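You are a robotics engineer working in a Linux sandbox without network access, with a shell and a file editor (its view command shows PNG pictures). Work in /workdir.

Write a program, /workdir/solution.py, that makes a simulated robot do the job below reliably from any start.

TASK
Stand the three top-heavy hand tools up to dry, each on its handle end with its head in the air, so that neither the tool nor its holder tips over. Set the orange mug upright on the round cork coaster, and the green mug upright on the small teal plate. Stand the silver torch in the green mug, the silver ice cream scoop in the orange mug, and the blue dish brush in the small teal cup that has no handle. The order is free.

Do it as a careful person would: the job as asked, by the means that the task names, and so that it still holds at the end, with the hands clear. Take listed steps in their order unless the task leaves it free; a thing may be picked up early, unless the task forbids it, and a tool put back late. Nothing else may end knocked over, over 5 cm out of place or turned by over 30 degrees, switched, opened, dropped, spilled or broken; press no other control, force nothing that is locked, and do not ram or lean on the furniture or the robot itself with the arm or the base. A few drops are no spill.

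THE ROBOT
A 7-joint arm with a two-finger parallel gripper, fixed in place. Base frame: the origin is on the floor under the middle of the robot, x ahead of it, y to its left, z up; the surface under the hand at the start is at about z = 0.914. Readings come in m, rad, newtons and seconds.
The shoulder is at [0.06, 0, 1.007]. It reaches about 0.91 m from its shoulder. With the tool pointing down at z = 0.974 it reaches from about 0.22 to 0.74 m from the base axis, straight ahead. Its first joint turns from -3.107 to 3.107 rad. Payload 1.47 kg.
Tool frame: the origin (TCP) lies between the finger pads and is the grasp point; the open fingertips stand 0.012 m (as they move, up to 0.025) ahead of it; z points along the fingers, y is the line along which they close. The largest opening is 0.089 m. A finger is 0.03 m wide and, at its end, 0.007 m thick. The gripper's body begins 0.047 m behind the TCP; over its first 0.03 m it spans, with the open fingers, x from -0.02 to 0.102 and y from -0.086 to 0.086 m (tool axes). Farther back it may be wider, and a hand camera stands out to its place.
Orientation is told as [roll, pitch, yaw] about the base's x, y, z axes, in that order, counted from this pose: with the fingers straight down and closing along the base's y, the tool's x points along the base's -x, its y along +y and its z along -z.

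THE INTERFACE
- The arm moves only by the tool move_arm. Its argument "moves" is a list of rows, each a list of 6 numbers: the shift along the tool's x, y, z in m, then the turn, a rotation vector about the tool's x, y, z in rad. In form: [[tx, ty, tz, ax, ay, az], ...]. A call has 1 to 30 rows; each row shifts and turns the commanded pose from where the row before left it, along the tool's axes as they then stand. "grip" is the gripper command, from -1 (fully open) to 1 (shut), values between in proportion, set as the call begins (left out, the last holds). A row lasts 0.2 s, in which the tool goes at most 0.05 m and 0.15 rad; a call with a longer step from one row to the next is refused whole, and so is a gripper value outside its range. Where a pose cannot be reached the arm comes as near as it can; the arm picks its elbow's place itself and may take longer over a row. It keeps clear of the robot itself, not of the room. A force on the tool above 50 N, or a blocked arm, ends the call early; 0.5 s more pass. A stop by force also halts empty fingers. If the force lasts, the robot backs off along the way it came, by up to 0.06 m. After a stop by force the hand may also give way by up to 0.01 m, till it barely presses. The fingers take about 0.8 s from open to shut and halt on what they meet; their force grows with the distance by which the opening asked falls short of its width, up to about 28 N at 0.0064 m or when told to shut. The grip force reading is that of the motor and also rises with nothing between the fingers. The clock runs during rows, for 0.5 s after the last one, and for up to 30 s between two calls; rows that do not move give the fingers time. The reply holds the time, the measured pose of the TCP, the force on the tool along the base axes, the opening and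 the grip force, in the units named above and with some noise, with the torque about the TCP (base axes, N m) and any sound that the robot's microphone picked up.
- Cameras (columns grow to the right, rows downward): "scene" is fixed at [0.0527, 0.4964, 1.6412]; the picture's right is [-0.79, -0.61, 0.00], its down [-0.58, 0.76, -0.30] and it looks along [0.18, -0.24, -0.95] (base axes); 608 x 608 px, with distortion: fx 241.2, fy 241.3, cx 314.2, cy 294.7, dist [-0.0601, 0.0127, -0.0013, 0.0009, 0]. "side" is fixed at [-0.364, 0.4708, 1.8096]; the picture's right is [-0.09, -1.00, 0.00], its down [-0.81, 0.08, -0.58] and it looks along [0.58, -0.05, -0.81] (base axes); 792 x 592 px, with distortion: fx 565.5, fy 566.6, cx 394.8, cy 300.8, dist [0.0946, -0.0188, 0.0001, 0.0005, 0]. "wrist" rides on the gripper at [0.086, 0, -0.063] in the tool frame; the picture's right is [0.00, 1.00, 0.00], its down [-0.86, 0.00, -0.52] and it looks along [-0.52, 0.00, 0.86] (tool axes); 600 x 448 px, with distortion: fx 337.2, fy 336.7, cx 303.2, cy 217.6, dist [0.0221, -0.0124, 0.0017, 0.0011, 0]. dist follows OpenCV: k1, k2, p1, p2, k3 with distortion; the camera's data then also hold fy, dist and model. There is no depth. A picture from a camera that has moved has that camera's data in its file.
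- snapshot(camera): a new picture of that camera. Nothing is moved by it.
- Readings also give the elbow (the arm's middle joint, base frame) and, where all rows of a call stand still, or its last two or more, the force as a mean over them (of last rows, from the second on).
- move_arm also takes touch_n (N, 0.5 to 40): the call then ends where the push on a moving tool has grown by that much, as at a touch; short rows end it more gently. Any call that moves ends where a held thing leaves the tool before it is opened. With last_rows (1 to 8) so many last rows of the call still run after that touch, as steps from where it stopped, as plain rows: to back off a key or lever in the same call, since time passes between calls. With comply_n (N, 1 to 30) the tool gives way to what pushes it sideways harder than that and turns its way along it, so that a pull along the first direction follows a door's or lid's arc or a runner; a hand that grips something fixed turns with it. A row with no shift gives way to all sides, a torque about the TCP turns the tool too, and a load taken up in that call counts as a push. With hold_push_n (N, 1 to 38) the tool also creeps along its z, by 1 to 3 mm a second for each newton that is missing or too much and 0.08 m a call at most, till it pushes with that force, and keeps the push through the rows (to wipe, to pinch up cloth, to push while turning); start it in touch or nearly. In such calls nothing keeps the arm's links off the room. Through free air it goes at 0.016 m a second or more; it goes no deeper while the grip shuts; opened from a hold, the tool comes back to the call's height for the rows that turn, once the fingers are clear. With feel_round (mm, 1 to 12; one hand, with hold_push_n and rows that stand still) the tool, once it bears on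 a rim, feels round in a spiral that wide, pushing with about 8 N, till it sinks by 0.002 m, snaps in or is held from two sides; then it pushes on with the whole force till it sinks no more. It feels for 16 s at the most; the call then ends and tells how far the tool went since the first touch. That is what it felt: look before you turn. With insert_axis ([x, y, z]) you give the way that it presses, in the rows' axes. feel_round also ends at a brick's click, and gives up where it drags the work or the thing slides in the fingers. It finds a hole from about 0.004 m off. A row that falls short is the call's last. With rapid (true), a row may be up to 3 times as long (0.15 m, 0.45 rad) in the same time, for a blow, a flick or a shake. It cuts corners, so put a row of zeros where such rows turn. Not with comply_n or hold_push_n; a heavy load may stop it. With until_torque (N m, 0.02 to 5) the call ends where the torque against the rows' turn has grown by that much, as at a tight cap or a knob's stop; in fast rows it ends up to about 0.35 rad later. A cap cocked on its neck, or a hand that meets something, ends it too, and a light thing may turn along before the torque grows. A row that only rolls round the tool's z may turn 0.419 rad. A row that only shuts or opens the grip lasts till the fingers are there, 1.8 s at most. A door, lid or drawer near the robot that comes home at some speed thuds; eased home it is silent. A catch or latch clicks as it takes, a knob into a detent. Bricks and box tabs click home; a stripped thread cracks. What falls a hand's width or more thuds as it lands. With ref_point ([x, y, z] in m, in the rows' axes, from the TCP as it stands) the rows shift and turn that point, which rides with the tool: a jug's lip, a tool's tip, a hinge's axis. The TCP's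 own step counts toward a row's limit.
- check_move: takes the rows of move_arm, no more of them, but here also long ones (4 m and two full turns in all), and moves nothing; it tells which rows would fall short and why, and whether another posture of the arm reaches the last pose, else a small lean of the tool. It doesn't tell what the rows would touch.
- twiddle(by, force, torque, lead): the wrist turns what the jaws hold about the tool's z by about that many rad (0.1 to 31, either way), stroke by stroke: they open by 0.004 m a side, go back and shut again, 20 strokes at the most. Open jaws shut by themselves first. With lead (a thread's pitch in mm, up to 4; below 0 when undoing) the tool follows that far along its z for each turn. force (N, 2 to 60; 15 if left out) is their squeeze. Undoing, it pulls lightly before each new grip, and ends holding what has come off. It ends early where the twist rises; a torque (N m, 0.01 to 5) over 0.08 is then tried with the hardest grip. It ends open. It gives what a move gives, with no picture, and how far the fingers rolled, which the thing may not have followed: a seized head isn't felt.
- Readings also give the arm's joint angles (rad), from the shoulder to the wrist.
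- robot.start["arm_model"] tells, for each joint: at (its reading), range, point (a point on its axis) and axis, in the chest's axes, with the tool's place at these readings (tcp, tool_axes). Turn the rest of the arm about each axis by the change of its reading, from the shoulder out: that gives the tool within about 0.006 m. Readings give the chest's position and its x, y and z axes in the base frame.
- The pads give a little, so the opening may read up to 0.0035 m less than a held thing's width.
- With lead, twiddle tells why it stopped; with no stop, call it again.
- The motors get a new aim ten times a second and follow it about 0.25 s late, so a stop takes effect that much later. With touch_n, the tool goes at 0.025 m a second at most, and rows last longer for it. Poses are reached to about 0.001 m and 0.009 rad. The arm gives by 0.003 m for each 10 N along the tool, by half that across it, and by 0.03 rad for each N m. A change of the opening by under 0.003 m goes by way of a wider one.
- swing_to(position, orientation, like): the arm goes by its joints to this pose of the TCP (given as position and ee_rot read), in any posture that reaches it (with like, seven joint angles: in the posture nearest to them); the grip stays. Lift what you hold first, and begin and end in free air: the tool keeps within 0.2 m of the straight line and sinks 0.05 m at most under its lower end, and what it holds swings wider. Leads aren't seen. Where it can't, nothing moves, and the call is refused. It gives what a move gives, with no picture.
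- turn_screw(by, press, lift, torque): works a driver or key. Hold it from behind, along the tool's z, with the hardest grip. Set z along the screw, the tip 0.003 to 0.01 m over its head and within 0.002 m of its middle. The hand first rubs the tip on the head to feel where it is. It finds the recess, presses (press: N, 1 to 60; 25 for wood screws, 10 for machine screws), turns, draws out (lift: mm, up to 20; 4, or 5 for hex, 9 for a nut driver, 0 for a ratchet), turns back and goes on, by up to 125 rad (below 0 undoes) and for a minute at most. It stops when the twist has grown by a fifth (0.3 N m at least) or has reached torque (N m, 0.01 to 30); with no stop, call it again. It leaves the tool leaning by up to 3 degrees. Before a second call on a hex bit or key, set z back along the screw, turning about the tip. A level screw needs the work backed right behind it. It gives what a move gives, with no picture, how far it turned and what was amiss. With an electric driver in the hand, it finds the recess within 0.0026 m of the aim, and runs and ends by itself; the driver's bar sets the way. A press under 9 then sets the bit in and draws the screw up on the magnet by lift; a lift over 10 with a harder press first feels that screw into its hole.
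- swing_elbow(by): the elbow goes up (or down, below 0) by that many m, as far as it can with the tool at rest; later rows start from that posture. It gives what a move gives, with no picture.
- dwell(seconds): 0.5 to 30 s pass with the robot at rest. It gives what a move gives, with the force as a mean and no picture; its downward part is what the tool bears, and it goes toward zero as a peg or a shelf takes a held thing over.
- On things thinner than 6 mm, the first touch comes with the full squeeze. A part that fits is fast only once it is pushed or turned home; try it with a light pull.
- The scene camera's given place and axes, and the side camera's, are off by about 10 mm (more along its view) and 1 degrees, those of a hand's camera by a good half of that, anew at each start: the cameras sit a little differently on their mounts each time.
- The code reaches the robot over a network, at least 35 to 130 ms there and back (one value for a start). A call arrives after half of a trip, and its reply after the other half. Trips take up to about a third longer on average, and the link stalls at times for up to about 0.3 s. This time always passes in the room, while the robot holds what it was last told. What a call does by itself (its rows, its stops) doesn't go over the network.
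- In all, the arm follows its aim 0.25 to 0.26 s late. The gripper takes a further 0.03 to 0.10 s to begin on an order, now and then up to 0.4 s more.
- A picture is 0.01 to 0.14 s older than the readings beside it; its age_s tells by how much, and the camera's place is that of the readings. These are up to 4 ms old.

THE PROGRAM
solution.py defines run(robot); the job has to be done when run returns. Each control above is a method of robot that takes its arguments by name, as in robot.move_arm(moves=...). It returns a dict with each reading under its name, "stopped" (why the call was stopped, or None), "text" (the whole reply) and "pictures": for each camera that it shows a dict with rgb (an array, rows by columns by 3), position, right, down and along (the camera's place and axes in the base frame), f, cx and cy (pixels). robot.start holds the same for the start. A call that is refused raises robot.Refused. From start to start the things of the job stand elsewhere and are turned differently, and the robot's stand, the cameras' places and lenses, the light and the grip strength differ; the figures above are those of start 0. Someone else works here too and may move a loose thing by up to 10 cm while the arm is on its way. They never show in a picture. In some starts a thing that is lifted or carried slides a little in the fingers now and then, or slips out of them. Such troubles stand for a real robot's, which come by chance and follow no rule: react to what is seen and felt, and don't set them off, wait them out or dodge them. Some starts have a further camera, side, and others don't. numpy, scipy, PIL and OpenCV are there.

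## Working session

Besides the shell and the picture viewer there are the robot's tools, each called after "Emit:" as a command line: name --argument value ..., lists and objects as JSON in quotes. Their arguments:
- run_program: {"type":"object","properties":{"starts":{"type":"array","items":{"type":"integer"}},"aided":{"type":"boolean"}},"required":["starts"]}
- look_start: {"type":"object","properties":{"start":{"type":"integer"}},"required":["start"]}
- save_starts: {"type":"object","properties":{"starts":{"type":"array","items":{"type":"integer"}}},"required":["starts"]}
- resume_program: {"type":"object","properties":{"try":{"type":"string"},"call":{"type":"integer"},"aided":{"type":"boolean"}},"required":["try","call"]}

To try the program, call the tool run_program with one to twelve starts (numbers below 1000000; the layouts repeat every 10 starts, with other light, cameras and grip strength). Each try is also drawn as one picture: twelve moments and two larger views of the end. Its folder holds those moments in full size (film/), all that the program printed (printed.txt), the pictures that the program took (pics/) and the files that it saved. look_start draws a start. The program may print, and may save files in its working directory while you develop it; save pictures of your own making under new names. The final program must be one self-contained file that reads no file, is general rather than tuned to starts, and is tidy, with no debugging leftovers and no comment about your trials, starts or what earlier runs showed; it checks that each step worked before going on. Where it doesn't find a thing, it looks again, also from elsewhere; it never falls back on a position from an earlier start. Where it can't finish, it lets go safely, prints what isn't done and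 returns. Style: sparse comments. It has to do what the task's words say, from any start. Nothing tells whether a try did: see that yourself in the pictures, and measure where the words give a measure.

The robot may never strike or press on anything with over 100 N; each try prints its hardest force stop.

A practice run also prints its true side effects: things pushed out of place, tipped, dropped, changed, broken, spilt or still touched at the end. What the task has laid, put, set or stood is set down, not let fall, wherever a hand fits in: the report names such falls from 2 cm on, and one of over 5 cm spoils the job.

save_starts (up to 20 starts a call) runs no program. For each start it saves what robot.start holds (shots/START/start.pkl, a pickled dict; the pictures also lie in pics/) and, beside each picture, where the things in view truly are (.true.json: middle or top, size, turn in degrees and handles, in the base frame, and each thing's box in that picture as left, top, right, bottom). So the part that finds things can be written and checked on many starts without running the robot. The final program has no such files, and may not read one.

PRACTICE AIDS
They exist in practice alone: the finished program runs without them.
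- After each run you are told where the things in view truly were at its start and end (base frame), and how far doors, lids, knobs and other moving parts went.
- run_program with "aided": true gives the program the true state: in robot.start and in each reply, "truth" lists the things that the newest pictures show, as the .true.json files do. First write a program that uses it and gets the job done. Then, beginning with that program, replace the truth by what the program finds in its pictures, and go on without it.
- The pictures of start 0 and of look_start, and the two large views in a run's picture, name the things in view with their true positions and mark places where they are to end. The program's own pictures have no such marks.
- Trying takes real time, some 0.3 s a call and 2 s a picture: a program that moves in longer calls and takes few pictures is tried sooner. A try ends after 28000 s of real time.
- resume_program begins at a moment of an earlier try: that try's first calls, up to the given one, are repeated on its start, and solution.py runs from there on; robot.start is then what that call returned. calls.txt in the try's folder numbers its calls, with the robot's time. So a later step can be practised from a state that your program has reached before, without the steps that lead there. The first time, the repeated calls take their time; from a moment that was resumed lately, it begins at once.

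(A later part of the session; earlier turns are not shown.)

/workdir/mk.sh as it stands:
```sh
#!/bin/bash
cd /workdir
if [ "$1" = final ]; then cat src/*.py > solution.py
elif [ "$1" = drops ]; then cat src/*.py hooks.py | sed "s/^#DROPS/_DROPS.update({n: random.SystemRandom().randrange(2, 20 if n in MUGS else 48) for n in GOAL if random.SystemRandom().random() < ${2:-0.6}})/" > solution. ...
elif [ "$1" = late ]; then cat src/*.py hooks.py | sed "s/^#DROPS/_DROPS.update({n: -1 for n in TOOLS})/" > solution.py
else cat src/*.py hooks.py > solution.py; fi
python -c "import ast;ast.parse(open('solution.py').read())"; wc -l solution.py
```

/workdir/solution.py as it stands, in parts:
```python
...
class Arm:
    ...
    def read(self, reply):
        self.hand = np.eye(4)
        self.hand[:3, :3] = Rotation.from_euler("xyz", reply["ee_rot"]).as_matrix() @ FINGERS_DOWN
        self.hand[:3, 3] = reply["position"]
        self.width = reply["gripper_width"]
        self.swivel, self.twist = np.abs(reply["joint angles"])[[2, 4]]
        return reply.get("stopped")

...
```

View /workdir/runs/024_start117/film.png

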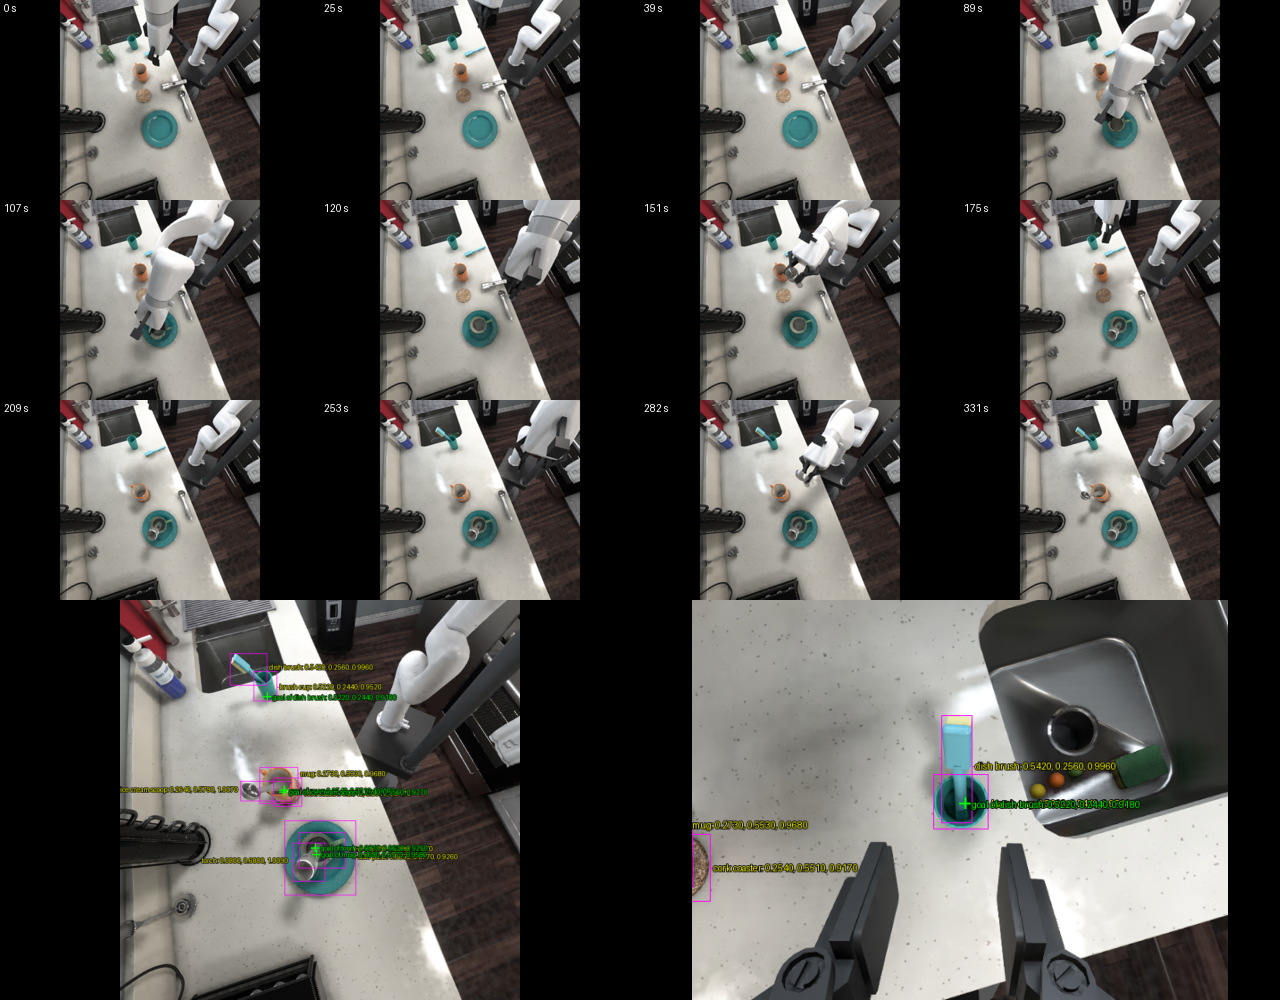

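```bash
cd /workdir; sed -n 28,66p runs/024_start117/log.txt | cut -c1-200 | sed 's/ el .* J \[[^]]*\]//; s/cpu[0-9.]* move_//' | grep -v route; for d in runs/019* runs/024*; do echo -n "${d: -3}: "; grep "spot teal plate" $d/log.txt | awk '{printf "%s %s %s | ", $4,$5,$6}'; echo; done
```

```text
   spot dish brush 0.94 [0.354 0.218 0.921] [59.  0.  0.]
21 70.9  transfer>find>seek>travel 9 {} [0.5222, 0.3404, 1.1825] w 0.0 F [-0.5, -0.3, -1.1]
22 pic 9 transfer>find>seek
   spot green mug 0.94 [0.631 0.418 0.914] [171.   0.   0.]
23 72.4  transfer>pick>approach>hover 1 {'grip': 0.19} [0.5222, 0.3404, 1.1825] w 0.0362 F [0.2, 0.3, 1.0]
24 75.0  transfer>pick>approach>hover>travel 10 {} [0.6499, 0.3855, 1.0698] w 0.0362 F [0.9, -0.5, -0.3]
25 pic 10 transfer>pick>approach
   spot green mug 0.81 [0.631 0.417 0.914] [-180.   -0.    0.]
26 78.7  transfer>pick 4 {'touch_n': 4} [0.65, 0.3853, 1.0029] w 0.0362 F [0.2, -0.7, 0.5]
27 79.8  transfer>pick 1 {'grip': 1.0} [0.6496, 0.3857, 1.0029] w 0.0128 F [-0.3, 0.9, -0.5]
28 81.3  transfer>pick 4 {} [0.6511, 0.3858, 1.0362] w 0.0128 F [0.7, -0.3, -2.7]
29 pic 11 transfer>pick
30 88.7  transfer>deliver>seek>travel 30 {} [0.1292, 0.6482, 1.0546] w 0.0069 F [-1.0, 0.3, -2.6]
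31 90.7  transfer>deliver>seek>travel 7 {} [0.0432, 0.6134, 1.0446] w 0.0069 F [0.3, -0.4, 1.0]
32 pic 12 transfer>deliver>seek
   spot teal plate 0.57 [0.073 0.682 0.914] [0. 0. 0.]
33 94.2  transfer>deliver>travel 8 {} [0.1116, 0.6747, 1.0644] w 0.0069 F [0.4, 0.0, -3.3]
34 pic 13 transfer>deliver
35 95.3  transfer>deliver>set_down 2 {} [0.111, 0.674, 1.066] w 0.0069 F [-0.7, -0.6, -2.2]
36 97.7  transfer>deliver>set_down 3 {'touch_n': 2.5} [0.1095, 0.6725, 1.0311] w 0.0069 F [0.2, 0.2, -2.1] STOP stopped in row 2: the forc
NOTE touch green 0
37 98.8  transfer>deliver>set_down>let_go 1 {'grip': 0.19} [0.1093, 0.6728, 1.0315] w 0.0356 F [-0.7, 0.3, -0.2]
38 100.4  transfer>deliver>set_down>let_go 5 {} [0.1121, 0.6724, 1.1015] w 0.0356 F [0.5, -0.9, 0.7]
39 pic 14 transfer>deliver>set_down>let_go
40 102.7  transfer>find>seek>travel 8 {} [0.0694, 0.5566, 1.1867] w 0.0356 F [-0.3, -0.1, -0.8]
41 pic 15 transfer>find>seek
   spot teal plate 0.97 [0.07  0.677 0.914] [0. 0. 0.]
   spot green mug 0.98 [0.075 0.69  0.919] [-144.   -0.    0.]
42 106.6  transfer>pick>approach>hover>travel 10 {} [0.1116, 0.6866, 1.0759] w 0.0356 F [0.9, 0.5, -0.7]
43 pic 16 transfer>pick>approach
   spot green mug 0.68 [0.075 0.69  0.919] [-144.   -0.    0.]
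44 111.3  transfer>pick 4 {'touch_n': 4} [0.1121, 0.6861, 1.0077] w 0.0356 F [-0.2, 0.0, 0.6]
45 112.5  transfer>pick 1 {'grip': 1.0} [0.112, 0.6855, 1.0079] w 0.0118 F [-1.0, 0.5, 0.0]
46 113.8  transfer>pick 4 {} [0.1115, 0.6863, 1.0415] w 0.0114 F [-0.1, 0.6, -3.4]
47 pic 17 transfer>pick
48 116.4  transfer>deliver>seek>travel 8 {} [0.0451, 0.6143, 1.0431] w 0.0 F [-0.4, -0.2, 0.1] STOP stopped in row 8: the held thing left t
100: 1.00 [0.014 0.712 | 0.79 [0.012 0.713 | 
101: 1.00 [0.093 0.713 | 0.96 [0.093 0.713 | 
102: 1.00 [0.46 0.564 | 0.63 [0.459 0.563 | 
103: 1.00 [0.147 0.657 | 0.63 [0.146 0.657 | 
104: 1.00 [0.062 0.735 | 0.80 [0.061 0.736 | 
105: 1.00 [0.126 0.705 | 0.62 [0.129 0.705 | 
106: 1.00 [0.107 0.699 | 0.78 [0.107 0.699 | 
107: 1.00 [0.068 0.675 | 0.62 [0.068 0.673 | 
108: 1.00 [-0.005 0.654 | 0.70 [-0.006 0.653 | 0.64 [-0.006 0.652 | 0.66 [-0.006 0.652 | 0.77 [-0.004 0.661 | 
109: 1.00 [0.473 0.546 | 0.72 [0.475 0.545 | 
110: 1.00 [0.013 0.712 | 0.58 [0.011 0.712 | 
111: 1.00 [0.091 0.713 | 0.58 [0.089 0.714 | 
112: 1.00 [0.457 0.564 | 0.73 [0.458 0.564 | 
113: 1.00 [0.147 0.657 | 0.60 [0.146 0.657 | 
114: 1.00 [0.06 0.735 | 0.65 [0.058 0.736 | 
115: 1.00 [0.127 0.706 | 0.68 [0.129 0.707 | 
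116: 1.00 [0.107 0.7 | 0.76 [0.106 0.7 | 
117: 1.00 [0.069 0.676 | 0.57 [0.073 0.682 | 0.97 [0.07 0.677 | 
118: 1.00 [-0.005 0.653 | 0.69 [-0.004 0.654 | 
119: 1.00 [0.475 0.546 | 0.79 [0.477 0.547 | 
```

```bash
cd /workdir; ./mk.sh final; awk 'length>120' solution.py; grep -n "open(\|pickle\|truth\|print(" solution.py; grep -n "#" solution.py; python -W error -c "import solution"; md5sum solution.py
```

```text
1677 solution.py
1631:                print(f"While making the hand free: {trouble}")
1660:            print(f"Trouble: {trouble}")
1673:                print(f"Not done: the {name} is not at its place, the {GOAL[name]}.")
31:# ---------------------------------------------------------------- geometry
143:# ---------------------------------------------------------------- the things
149:    height: float          # of the outline seen from above
151:    parts: tuple = ()      # convex pieces
152:    hollows: tuple = ()    # loops with the colour outside them or, on metal, darkness inside
153:    grooves: tuple = ()    # dark circles round the axis
155:    floor: float = 0.0     # height of the face that carries another thing
156:    rolls: tuple = (0.0,)  # the ways in which a tool can lie
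157:    balance: float = 0.105  # where along a tool its weight acts
235:# ---------------------------------------------------------------- pictures
462:# ---------------------------------------------------------------- finding things
477:    match: float           # how well the visible outline lies on edges of the right kind, 0 to 1
478:    seen: float            # share of the outline that is visible
479:    edges: tuple = (0, 0, 0)  # mean strength of the visible edges of each kind
949:# ---------------------------------------------------------------- planning
1077:    width: float           # between the pads when held
1079:    hover: float           # height over the grasp from which the thing is seen last
1308:# ---------------------------------------------------------------- the arm
1366:# ---------------------------------------------------------------- the job
1387:    # ---- seeing
1472:    # ---- moving
1513:    # ---- handling
1633:    # ---- the whole
7fb6966cafa8ae6f47271532a907e2e6  solution.py
```

Emit:
run_program --starts '[2300,4511,7822,1933,6044,9155,3266,8377,5488,1599]'

```text
start 2300: the program ran to its end; ended at 353 s after 151 calls; force stops 0; side effects: none; picture: runs/025_start2300/film.png
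truly, at the start (base frame, m): mug middle [0.502, 0.313, 0.962], turned -113.0 degrees; cork coaster middle [0.286, 0.632, 0.917], turned -132.0 degrees; mug middle [0.563, 0.617, 0.962], turned 105.0 degrees; side plate middle [0.014, 0.713, 0.926], turned -44.0 degrees; torch middle [0.168, 0.451, 0.936], turned -45.0 degrees; mug top [0.568, 0.599, 0.92], turned 105.0 degrees; dish brush middle [0.363, 0.201, 0.928], turned -123.0 degrees; brush cup top [0.68, 0.29, 0.918], turned -20.0 degrees; ice cream scoop middle [0.083, 0.569, 0.927], turned -140.0 degrees; mug top [0.51, 0.33, 0.92], turned -113.0 degrees; brush cup middle [0.68, 0.29, 0.952], turned -20.0 degrees
truly, at the end (base frame, m): mug middle [0.291, 0.612, 0.968], turned -77.0 degrees; cork coaster middle [0.286, 0.631, 0.917], turned -132.0 degrees; mug middle [-0.001, 0.72, 0.967], turned 145.0 degrees; side plate middle [0.014, 0.713, 0.926], turned -44.0 degrees; torch middle [0.013, 0.725, 1.009], turned 94.0 degrees; mug top [0.015, 0.71, 0.925], turned 145.0 degrees; dish brush middle [0.702, 0.297, 0.997], turned 24.0 degrees; brush cup top [0.68, 0.29, 0.918], turned -20.0 degrees; ice cream scoop middle [0.291, 0.656, 1.009], turned 88.0 degrees; mug top [0.287, 0.63, 0.927], turned -77.0 degrees; brush cup middle [0.68, 0.29, 0.952], turned -20.0 degrees; hand soap pump middle [0.9, 0.424, 1.092], slid to -0.0 (shut 0.0, open 0.013); hand soap bottle middle [0.901, 0.428, 0.992], turned -20.0 degrees
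truly, parts that move: hand soap pump slides from 0 (shut) to 13 (open) mm: -0 at the start, -0 to -0 on the way, -0 at the end; clean or dirty sign turns from 0 (shut) to 180 (open) degrees: 0 at the start, 0 to 0 on the way, 0 at the end; pod drawer slides from 0 (shut) to 220 (open) mm: 0 at the start, 0 to 0 on the way, 0 at the end; cup size dial turns from 0 (shut) to 120 (open) degrees: 0 at the start, 0 to 0 on the way, 0 at the end; left tip-out tray turns from 0 (shut) to 40 (open) degrees: -0 at the start, -0 to -0 on the way, -0 at the end; faucet spout turns from -35 (shut) to 75 (open) degrees: 0 at the start, 0 to 0 on the way, 0 at the end; coffee maker brew button slides from 0 (shut) to 2 (open) mm: -0 at the start, -0 to -0 on the way, -0 at the end; coffee maker power button slides from 0 (shut) to 2 (open) mm: -0 at the start, -0 to -0 on the way, -0 at the end

start 4511: the program ran to its end; ended at 412 s after 189 calls; force stops 0; side effects: none; picture: runs/025_start4511/film.png
truly, at the start (base frame, m): mug middle [0.317, 0.397, 0.962], turned 154.0 degrees; cork coaster middle [0.296, 0.581, 0.917], turned 144.0 degrees; mug middle [0.581, 0.467, 0.962], turned 60.0 degrees; side plate middle [0.092, 0.714, 0.926], turned -45.0 degrees; torch middle [0.12, 0.446, 0.936], turned -45.0 degrees; mug top [0.572, 0.451, 0.92], turned 60.0 degrees; dish brush middle [0.47, 0.423, 0.928], turned 139.0 degrees; brush cup top [0.675, 0.295, 0.918], turned -154.0 degrees; ice cream scoop middle [0.097, 0.532, 0.927], turned -45.0 degrees; mug top [0.334, 0.389, 0.92], turned 154.0 degrees
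truly, at the end (base frame, m): mug middle [0.286, 0.592, 0.968], turned 140.0 degrees; cork coaster middle [0.296, 0.58, 0.917], turned 144.0 degrees; mug middle [0.088, 0.736, 0.967], turned 101.0 degrees; side plate middle [0.092, 0.714, 0.926], turned -45.0 degrees; torch middle [0.093, 0.734, 1.009], turned 85.0 degrees; mug top [0.091, 0.718, 0.925], turned 101.0 degrees; dish brush middle [0.696, 0.306, 0.996], turned 19.0 degrees; brush cup top [0.675, 0.295, 0.918], turned -154.0 degrees; ice cream scoop middle [0.312, 0.602, 1.007], turned 69.0 degrees; mug top [0.301, 0.58, 0.927], turned 140.0 degrees; brush cup middle [0.675, 0.295, 0.952], turned -154.0 degrees; hand soap pump middle [0.852, 0.419, 1.092], slid to -0.0 (shut 0.0, open 0.013); hand soap bottle middle [0.853, 0.422, 0.992], turned -20.0 degrees
truly, parts that move: hand soap pump slides from 0 (shut) to 13 (open) mm: -0 at the start, -0 to -0 on the way, -0 at the end; milk frother on button slides from 0 (shut) to 2 (open) mm: -0 at the start, -0 to -0 on the way, -0 at the end; frother whisk turns from 0 (shut) to 360 (open) degrees: -0 at the start, -0 to -0 on the way, -0 at the end; faucet spout turns from -35 (shut) to 75 (open) degrees: 0 at the start, 0 to 0 on the way, 0 at the end; cup size dial turns from 0 (shut) to 120 (open) degrees: 0 at the start, 0 to 0 on the way, 0 at the end; coffee maker brew button slides from 0 (shut) to 2 (open) mm: -0 at the start, -0 to -0 on the way, -0 at the end; pod drawer slides from 0 (shut) to 220 (open) mm: 0 at the start, 0 to 0 on the way, 0 at the end
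Trouble: the orange mug slid down in the fingers
Trouble: the dish brush slipped out
Trouble: the torch slipped out

start 7822: the program ran to its end; ended at 342 s after 141 calls; force stops 0; side effects: none; picture: runs/025_start7822/film.png
truly, at the start (base frame, m): mug middle [0.545, 0.073, 0.962], turned -52.0 degrees; cork coaster middle [0.525, 0.224, 0.917], turned -95.0 degrees; mug middle [0.716, 0.093, 0.962], turned 0.0 degrees; side plate middle [0.458, 0.566, 0.926], turned 149.0 degrees; torch middle [0.363, 0.2, 0.936], turned -90.0 degrees; mug top [0.697, 0.093, 0.92], turned 0.0 degrees; dish brush middle [0.387, -0.133, 0.928], turned 77.0 degrees; brush cup top [0.658, -0.264, 0.918], turned 63.0 degrees; ice cream scoop middle [0.451, 0.331, 0.927], turned -175.0 degrees; mug top [0.533, 0.088, 0.92], turned -52.0 degrees
truly, at the end (base frame, m): mug middle [0.54, 0.213, 0.968], turned -34.0 degrees; cork coaster middle [0.525, 0.224, 0.917], turned -94.0 degrees; mug middle [0.469, 0.578, 0.967], turned 49.0 degrees; side plate middle [0.458, 0.566, 0.926], turned 149.0 degrees; torch middle [0.465, 0.577, 1.009], turned 59.0 degrees; mug top [0.457, 0.564, 0.925], turned 49.0 degrees; dish brush middle [0.678, -0.273, 0.997], turned -23.0 degrees; brush cup top [0.658, -0.265, 0.918], turned 64.0 degrees; ice cream scoop middle [0.547, 0.233, 1.007], turned 24.0 degrees; mug top [0.524, 0.224, 0.927], turned -34.0 degrees; brush cup middle [0.658, -0.265, 0.952], turned 64.0 degrees; hand soap pump middle [0.861, -0.337, 1.092], slid to -0.0 (shut 0.0, open 0.013); hand soap bottle middle [0.865, -0.335, 0.992], turned -65.0 degrees
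truly, parts that move: hand soap pump slides from 0 (shut) to 13 (open) mm: -0 at the start, -0 to -0 on the way, -0 at the end; coffee maker brew button slides from 0 (shut) to 2 (open) mm: -0 at the start, -0 to -0 on the way, -0 at the end; pod drawer slides from 0 (shut) to 220 (open) mm: 0 at the start, 0 to 0 on the way, 0 at the end; cup size dial turns from 0 (shut) to 120 (open) degrees: 0 at the start, 0 to 0 on the way, 0 at the end; coffee maker power button slides from 0 (shut) to 2 (open) mm: -0 at the start, -0 to -0 on the way, -0 at the end; faucet spout turns from -35 (shut) to 75 (open) degrees: 0 at the start, 0 to 0 on the way, 0 at the end; dishwasher door turns from 0 (shut) to 88 (open) degrees: 0 at the start, 0 to 0 on the way, 0 at the end

start 1933: the program ran to its end; ended at 323 s after 145 calls; force stops 0; side effects: none; picture: runs/025_start1933/film.png
truly, at the start (base frame, m): mug middle [0.338, 0.383, 0.962], turned -134.0 degrees; cork coaster middle [0.305, 0.533, 0.917], turned -39.0 degrees; mug middle [0.587, 0.587, 0.962], turned -171.0 degrees; side plate middle [0.148, 0.658, 0.926], turned -45.0 degrees; torch middle [0.235, 0.252, 0.936], turned -41.0 degrees; mug top [0.605, 0.59, 0.92], turned -171.0 degrees; dish brush middle [0.515, 0.1, 0.928], turned 159.0 degrees; brush cup top [0.61, 0.216, 0.918], turned -24.0 degrees; ice cream scoop middle [0.154, 0.475, 0.927], turned -45.0 degrees; mug top [0.351, 0.397, 0.92], turned -134.0 degrees
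truly, at the end (base frame, m): mug middle [0.29, 0.516, 0.968], turned -134.0 degrees; cork coaster middle [0.305, 0.533, 0.917], turned -39.0 degrees; mug middle [0.133, 0.646, 0.967], turned -134.0 degrees; side plate middle [0.148, 0.658, 0.926], turned -45.0 degrees; torch middle [0.147, 0.675, 1.009], turned 83.0 degrees; mug top [0.146, 0.66, 0.925], turned -134.0 degrees; dish brush middle [0.632, 0.22, 0.996], turned 13.0 degrees; brush cup top [0.61, 0.216, 0.918], turned -24.0 degrees; ice cream scoop middle [0.312, 0.552, 1.007], turned 70.0 degrees; mug top [0.303, 0.529, 0.927], turned -134.0 degrees; brush cup middle [0.61, 0.216, 0.952], turned -24.0 degrees; hand soap pump middle [0.908, 0.363, 1.092], slid to -0.0 (shut 0.0, open 0.013)
truly, parts that move: hand soap pump slides from 0 (shut) to 13 (open) mm: -0 at the start, -0 to -0 on the way, -0 at the end; clean or dirty sign turns from 0 (shut) to 180 (open) degrees: 0 at the start, 0 to 0 on the way, 0 at the end; left tip-out tray turns from 0 (shut) to 40 (open) degrees: -0 at the start, -0 to -0 on the way, -0 at the end; faucet spout turns from -35 (shut) to 75 (open) degrees: 0 at the start, 0 to 0 on the way, 0 at the end; milk frother on button slides from 0 (shut) to 2 (open) mm: -0 at the start, -0 to -0 on the way, -0 at the end

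start 6044: the program ran to its end; ended at 331 s after 146 calls; force stops 0; side effects: none; picture: runs/025_start6044/film.png
truly, at the start (base frame, m): mug middle [0.395, 0.41, 0.962], turned 179.0 degrees; cork coaster middle [0.316, 0.551, 0.917], turned 112.0 degrees; mug middle [0.493, 0.587, 0.962], turned -178.0 degrees; side plate middle [0.061, 0.737, 0.926], turned -32.0 degrees; torch middle [0.085, 0.397, 0.936], turned 163.0 degrees; mug top [0.512, 0.587, 0.92], turned -178.0 degrees; dish brush middle [0.223, 0.242, 0.928], turned 120.0 degrees; brush cup top [0.563, 0.393, 0.918], turned -48.0 degrees; ice cream scoop middle [0.139, 0.49, 0.927], turned -45.0 degrees
truly, at the end (base frame, m): mug middle [0.297, 0.544, 0.968], turned -164.0 degrees; cork coaster middle [0.316, 0.551, 0.917], turned 112.0 degrees; mug middle [0.049, 0.73, 0.967], turned -150.0 degrees; side plate middle [0.061, 0.737, 0.926], turned -32.0 degrees; torch middle [0.063, 0.751, 1.007], turned 93.0 degrees; mug top [0.066, 0.739, 0.925], turned -150.0 degrees; dish brush middle [0.58, 0.407, 0.997], turned 37.0 degrees; brush cup top [0.564, 0.393, 0.918], turned -48.0 degrees; ice cream scoop middle [0.324, 0.572, 1.007], turned 65.0 degrees; mug top [0.315, 0.549, 0.927], turned -164.0 degrees; brush cup middle [0.564, 0.393, 0.952], turned -48.0 degrees; hand soap pump middle [0.894, 0.377, 1.092], slid to -0.0 (shut 0.0, open 0.013)
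truly, parts that move: hand soap pump slides from 0 (shut) to 13 (open) mm: -0 at the start, -0 to -0 on the way, -0 at the end; milk frother on button slides from 0 (shut) to 2 (open) mm: -0 at the start, -0 to -0 on the way, -0 at the end; frother whisk turns from 0 (shut) to 360 (open) degrees: -0 at the start, -0 to -0 on the way, -0 at the end; pod drawer slides from 0 (shut) to 220 (open) mm: 0 at the start, 0 to 0 on the way, 0 at the end; clean or dirty sign turns from 0 (shut) to 180 (open) degrees: 0 at the start, 0 to 0 on the way, 0 at the end

start 9155: the program ran to its end; ended at 323 s after 137 calls; force stops 0; side effects: none; picture: runs/025_start9155/film.png
truly, at the start (base frame, m): mug middle [0.356, 0.446, 0.962], turned 112.0 degrees; cork coaster middle [0.399, 0.668, 0.917], turned -39.0 degrees; mug middle [0.52, 0.39, 0.962], turned -46.0 degrees; side plate middle [0.126, 0.706, 0.926], turned -45.0 degrees; torch middle [0.155, 0.438, 0.936], turned -45.0 degrees; dish brush middle [0.439, 0.235, 0.928], turned 44.0 degrees; brush cup top [0.577, 0.229, 0.918], turned -26.0 degrees; ice cream scoop middle [0.132, 0.524, 0.927], turned -45.0 degrees
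truly, at the end (base frame, m): mug middle [0.39, 0.682, 0.968], turned 118.0 degrees; cork coaster middle [0.398, 0.668, 0.917], turned -39.0 degrees; mug middle [0.146, 0.707, 0.967], turned 3.0 degrees; side plate middle [0.126, 0.706, 0.926], turned -45.0 degrees; torch middle [0.126, 0.722, 1.009], turned 83.0 degrees; mug top [0.127, 0.706, 0.925], turned 3.0 degrees; dish brush middle [0.597, 0.238, 0.997], turned 24.0 degrees; brush cup top [0.577, 0.229, 0.918], turned -26.0 degrees; ice cream scoop middle [0.409, 0.688, 1.007], turned 68.0 degrees; mug top [0.399, 0.666, 0.927], turned 118.0 degrees; brush cup middle [0.577, 0.229, 0.952], turned -26.0 degrees
truly, parts that move: hand soap pump slides from 0 (shut) to 13 (open) mm: -0 at the start, -0 to -0 on the way, -0 at the end; milk frother on button slides from 0 (shut) to 2 (open) mm: -0 at the start, -0 to -0 on the way, -0 at the end; frother whisk turns from 0 (shut) to 360 (open) degrees: -0 at the start, -0 to -0 on the way, -0 at the end; clean or dirty sign turns from 0 (shut) to 180 (open) degrees: 0 at the start, 0 to 0 on the way, 0 at the end; pod drawer slides from 0 (shut) to 220 (open) mm: 0 at the start, 0 to 0 on the way, 0 at the end; cup size dial turns from 0 (shut) to 120 (open) degrees: 0 at the start, 0 to 0 on the way, 0 at the end

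start 3266: the program ran to its end; ended at 370 s after 168 calls; force stops 0; side effects: none; picture: runs/025_start3266/film.png
truly, at the start (base frame, m): mug middle [0.39, 0.371, 0.962], turned 100.0 degrees; cork coaster middle [0.347, 0.575, 0.917], turned -134.0 degrees; mug middle [0.608, 0.474, 0.962], turned 158.0 degrees; side plate middle [0.106, 0.699, 0.926], turned -45.0 degrees; torch middle [0.126, 0.367, 0.936], turned 124.0 degrees; mug top [0.625, 0.467, 0.92], turned 158.0 degrees; dish brush middle [0.472, 0.195, 0.928], turned -71.0 degrees; brush cup top [0.505, 0.545, 0.918], turned -46.0 degrees; ice cream scoop middle [0.112, 0.517, 0.927], turned -45.0 degrees; brush cup middle [0.505, 0.545, 0.952], turned -46.0 degrees
truly, at the end (base frame, m): mug middle [0.338, 0.588, 0.968], turned 119.0 degrees; cork coaster middle [0.347, 0.575, 0.917], turned -134.0 degrees; mug middle [0.088, 0.701, 0.967], turned -174.0 degrees; side plate middle [0.106, 0.699, 0.926], turned -45.0 degrees; torch middle [0.108, 0.716, 1.007], turned 87.0 degrees; mug top [0.107, 0.703, 0.925], turned -174.0 degrees; dish brush middle [0.519, 0.562, 0.997], turned 53.0 degrees; brush cup top [0.505, 0.545, 0.918], turned -46.0 degrees; ice cream scoop middle [0.356, 0.594, 1.007], turned 67.0 degrees; mug top [0.347, 0.571, 0.927], turned 119.0 degrees; brush cup middle [0.505, 0.545, 0.952], turned -46.0 degrees; stacking cup middle [0.5, 0.749, 1.202], turned -97.0 degrees; stacking cup middle [0.501, 0.748, 1.14], turned -94.0 degrees; stacking cup middle [0.5, 0.749, 1.079], turned -97.0 degrees; stacking cup middle [0.499, 0.749, 1.018], turned -101.0 degrees; cup rack middle [0.502, 0.764, 1.078], turned -95.0 degrees
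truly, parts that move: hand soap pump slides from 0 (shut) to 13 (open) mm: -0 at the start, -0 to -0 on the way, -0 at the end; clean or dirty sign turns from 0 (shut) to 180 (open) degrees: 0 at the start, 0 to 0 on the way, 0 at the end; milk frother on button slides from 0 (shut) to 2 (open) mm: -0 at the start, -0 to -0 on the way, -0 at the end; frother whisk turns from 0 (shut) to 360 (open) degrees: -0 at the start, -0 to -0 on the way, -0 at the end; left tip-out tray turns from 0 (shut) to 40 (open) degrees: -0 at the start, -0 to -0 on the way, -0 at the end; cup size dial turns from 0 (shut) to 120 (open) degrees: 0 at the start, 0 to 0 on the way, 0 at the end; coffee maker brew button slides from 0 (shut) to 2 (open) mm: -0 at the start, -0 to -0 on the way, -0 at the end; pod drawer slides from 0 (shut) to 220 (open) mm: 0 at the start, 0 to 0 on the way, 0 at the end

start 8377: the program ran to its end; ended at 300 s after 137 calls; force stops 0; side effects: none; picture: runs/025_start8377/film.png
truly, at the start (base frame, m): mug middle [0.34, 0.43, 0.962], turned -31.0 degrees; cork coaster middle [0.255, 0.552, 0.917], turned 19.0 degrees; mug middle [0.612, 0.42, 0.962], turned 173.0 degrees; side plate middle [0.069, 0.677, 0.926], turned 25.0 degrees; torch middle [0.112, 0.397, 0.936], turned 43.0 degrees; mug top [0.631, 0.417, 0.92], turned 173.0 degrees; dish brush middle [0.35, 0.213, 0.928], turned 58.0 degrees; brush cup top [0.523, 0.244, 0.918], turned -41.0 degrees; ice cream scoop middle [-0.007, 0.488, 0.927], turned -46.0 degrees; mug top [0.324, 0.44, 0.92], turned -31.0 degrees
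truly, at the end (base frame, m): mug middle [0.273, 0.544, 0.968], turned -20.0 degrees; cork coaster middle [0.255, 0.552, 0.917], turned 19.0 degrees; mug middle [0.055, 0.666, 0.967], turned -141.0 degrees; side plate middle [0.069, 0.677, 0.926], turned 25.0 degrees; torch middle [0.069, 0.693, 1.009], turned 85.0 degrees; mug top [0.07, 0.677, 0.925], turned -141.0 degrees; dish brush middle [0.542, 0.256, 0.996], turned 30.0 degrees; brush cup top [0.523, 0.244, 0.918], turned -41.0 degrees; ice cream scoop middle [0.266, 0.572, 1.008], turned 72.0 degrees; mug top [0.255, 0.55, 0.927], turned -20.0 degrees; brush cup middle [0.523, 0.244, 0.952], turned -41.0 degrees
truly, parts that move: hand soap pump slides from 0 (shut) to 13 (open) mm: -0 at the start, -0 to -0 on the way, -0 at the end; milk frother on button slides from 0 (shut) to 2 (open) mm: -0 at the start, -0 to -0 on the way, -0 at the end

start 5488: the program ran to its end; ended at 379 s after 177 calls; force stops 0; side effects: none; picture: runs/025_start5488/film.png
truly, at the start (base frame, m): mug middle [0.466, 0.395, 0.962], turned -56.0 degrees; cork coaster middle [0.409, 0.547, 0.917], turned 167.0 degrees; mug middle [0.662, 0.497, 0.962], turned -56.0 degrees; side plate middle [-0.006, 0.655, 0.926], turned 130.0 degrees; torch middle [0.153, 0.376, 0.936], turned -21.0 degrees; mug top [0.652, 0.512, 0.92], turned -56.0 degrees; dish brush middle [0.482, 0.117, 0.928], turned -4.0 degrees; brush cup top [0.356, 0.34, 0.918], turned 98.0 degrees; ice cream scoop middle [0.14, 0.568, 0.927], turned 35.0 degrees; brush cup middle [0.356, 0.34, 0.952], turned 98.0 degrees; stacking cup middle [0.535, 0.713, 1.202], turned -97.0 degrees; stacking cup middle [0.536, 0.713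, 1.14], turned -94.0 degrees
truly, at the end (base frame, m): mug middle [0.422, 0.534, 0.968], turned -45.0 degrees; cork coaster middle [0.409, 0.547, 0.917], turned 167.0 degrees; mug middle [0.012, 0.645, 0.967], turned -24.0 degrees; side plate middle [-0.006, 0.655, 0.926], turned 130.0 degrees; torch middle [-0.009, 0.668, 1.009], turned 91.0 degrees; mug top [-0.005, 0.653, 0.925], turned -24.0 degrees; dish brush middle [0.368, 0.358, 0.997], turned 49.0 degrees; brush cup top [0.355, 0.34, 0.918], turned 98.0 degrees; ice cream scoop middle [0.427, 0.563, 1.007], turned 41.0 degrees; mug top [0.409, 0.547, 0.927], turned -45.0 degrees; brush cup middle [0.355, 0.34, 0.952], turned 98.0 degrees
truly, parts that move: milk frother on button slides from 0 (shut) to 2 (open) mm: -0 at the start, -0 to -0 on the way, -0 at the end; clean or dirty sign turns from 0 (shut) to 180 (open) degrees: 0 at the start, 0 to 0 on the way, 0 at the end; pod drawer slides from 0 (shut) to 220 (open) mm: 0 at the start, 0 to 0 on the way, 0 at the end; coffee drawer slides from 0 (shut) to 475 (open) mm: 0 at the start, 0 to 0 on the way, 0 at the end; coffee maker brew button slides from 0 (shut) to 2 (open) mm: -0 at the start, -0 to -0 on the way, -0 at the end; coffee maker power button slides from 0 (shut) to 2 (open) mm: -0 at the start, -0 to -0 on the way, -0 at the end; cup size dial turns from 0 (shut) to 120 (open) degrees: 0 at the start, 0 to 0 on the way, 0 at the end
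Trouble: the green mug does not go down to its place

start 1599: the program ran to its end; ended at 352 s after 152 calls; force stops 0; side effects: none; picture: runs/025_start1599/film.png
truly, at the start (base frame, m): mug middle [0.557, 0.101, 0.962], turned 74.0 degrees; cork coaster middle [0.684, 0.048, 0.917], turned 106.0 degrees; mug middle [0.85, -0.046, 0.962], turned -6.0 degrees; side plate middle [0.474, 0.548, 0.926], turned -82.0 degrees; torch middle [0.4, 0.236, 0.936], turned -90.0 degrees; mug top [0.831, -0.044, 0.92], turned -6.0 degrees; dish brush middle [0.411, -0.078, 0.928], turned -169.0 degrees; brush cup top [0.586, -0.264, 0.918], turned -134.0 degrees; ice cream scoop middle [0.445, 0.312, 0.927], turned -90.0 degrees; mug top [0.552, 0.083, 0.92], turned 74.0 degrees
truly, at the end (base frame, m): mug middle [0.69, 0.066, 0.968], turned 68.0 degrees; cork coaster middle [0.684, 0.048, 0.917], turned 106.0 degrees; mug middle [0.487, 0.561, 0.967], turned 51.0 degrees; side plate middle [0.474, 0.548, 0.926], turned -82.0 degrees; torch middle [0.482, 0.561, 1.009], turned 51.0 degrees; mug top [0.475, 0.547, 0.925], turned 51.0 degrees; dish brush middle [0.606, -0.275, 0.996], turned -27.0 degrees; brush cup top [0.586, -0.264, 0.918], turned -134.0 degrees; ice cream scoop middle [0.707, 0.051, 1.008], turned 4.0 degrees; mug top [0.683, 0.048, 0.927], turned 68.0 degrees; brush cup middle [0.586, -0.264, 0.952], turned -134.0 degrees; hand soap pump middle [0.898, -0.301, 1.092], slid to -0.0 (shut 0.0, open 0.013)
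truly, parts that move: cup size dial turns from 0 (shut) to 120 (open) degrees: 0 at the start, 0 to 0 on the way, 0 at the end; milk frother on button slides from 0 (shut) to 2 (open) mm: -0 at the start, -0 to -0 on the way, -0 at the end; hand soap pump slides from 0 (shut) to 13 (open) mm: -0 at the start, -0 to -0 on the way, -0 at the end; clean or dirty sign turns from 0 (shut) to 180 (open) degrees: 0 at the start, 0 to 0 on the way, 0 at the end; left tip-out tray turns from 0 (shut) to 40 (open) degrees: -0 at the start, -0 to -0 on the way, -0 at the end; coffee maker brew button slides from 0 (shut) to 2 (open) mm: -0 at the start, -0 to -0 on the way, -0 at the end; coffee maker power button slides from 0 (shut) to 2 (open) mm: -0 at the start, -0 to -0 on the way, -0 at the end
```

```bash
cd /workdir && md5sum solution.py && wc -l solution.py && python -c "import ast;ast.parse(open('solution.py').read());print('ok')" && grep -n -i -E "truth|open\(|pickle|imwrite|\.save|debug" solution.py | head; ls runs | tail -12; for d in runs/025_*; do echo == $d; cat $d/printed.txt | tail -15; done
```

```text
7fb6966cafa8ae6f47271532a907e2e6  solution.py
1677 solution.py
ok
024_start118
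024_start119
025_start1599
025_start1933
025_start2300
025_start3266
025_start4511
025_start5488
025_start6044
025_start7822
025_start8377
025_start9155
== runs/025_start1599
== runs/025_start1933
== runs/025_start2300
== runs/025_start3266
== runs/025_start4511
Trouble: the orange mug slid down in the fingers
Trouble: the dish brush slipped out
Trouble: the torch slipped out
== runs/025_start5488
Trouble: the green mug does not go down to its place
== runs/025_start6044
== runs/025_start7822
== runs/025_start8377
== runs/025_start9155
```

View /workdir/runs/025_start5488/film.png

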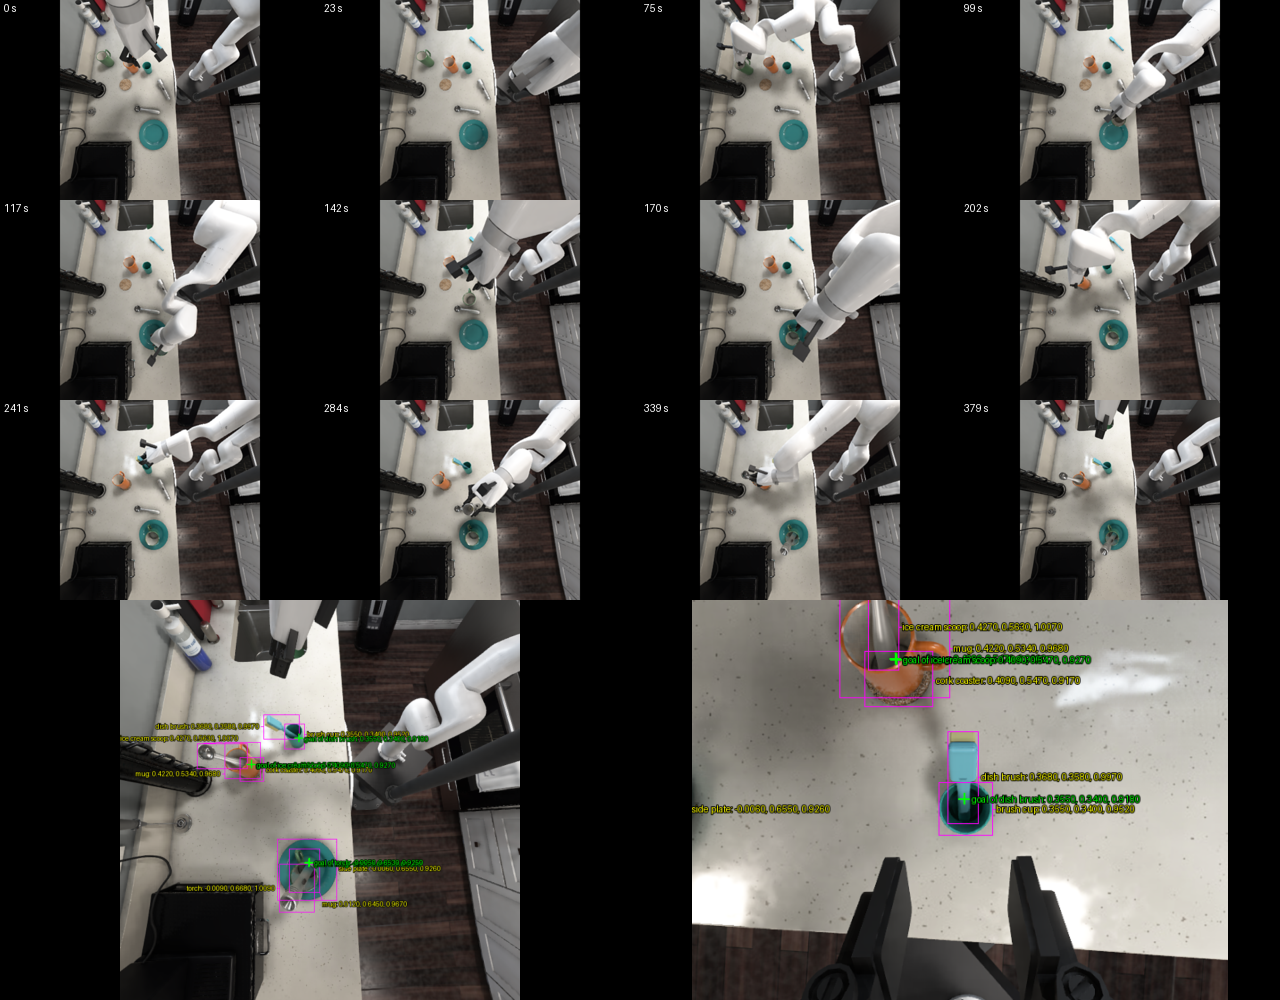

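View /workdir/runs/025_start4511/film.png

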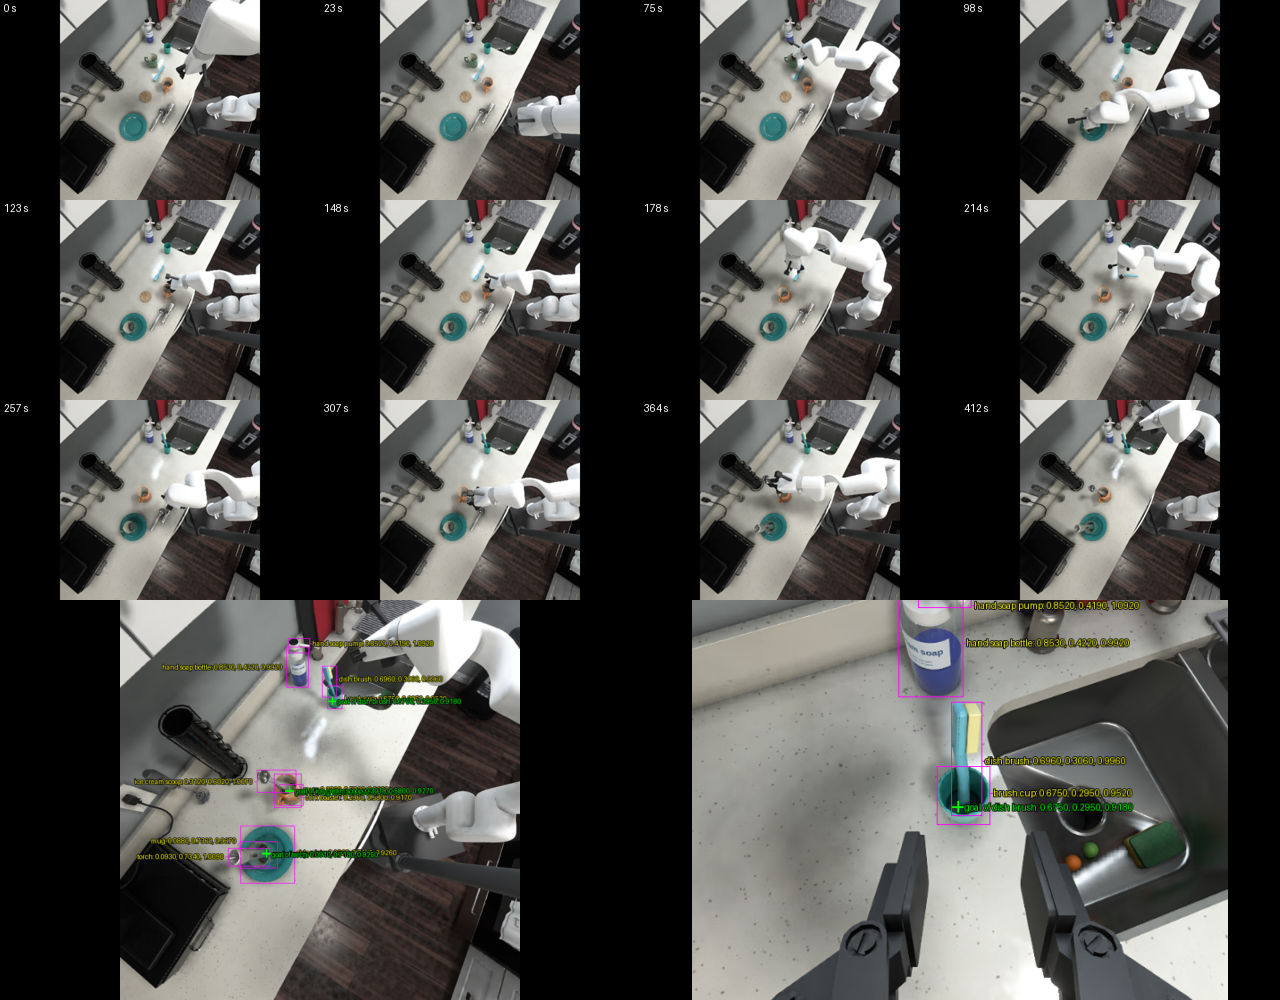

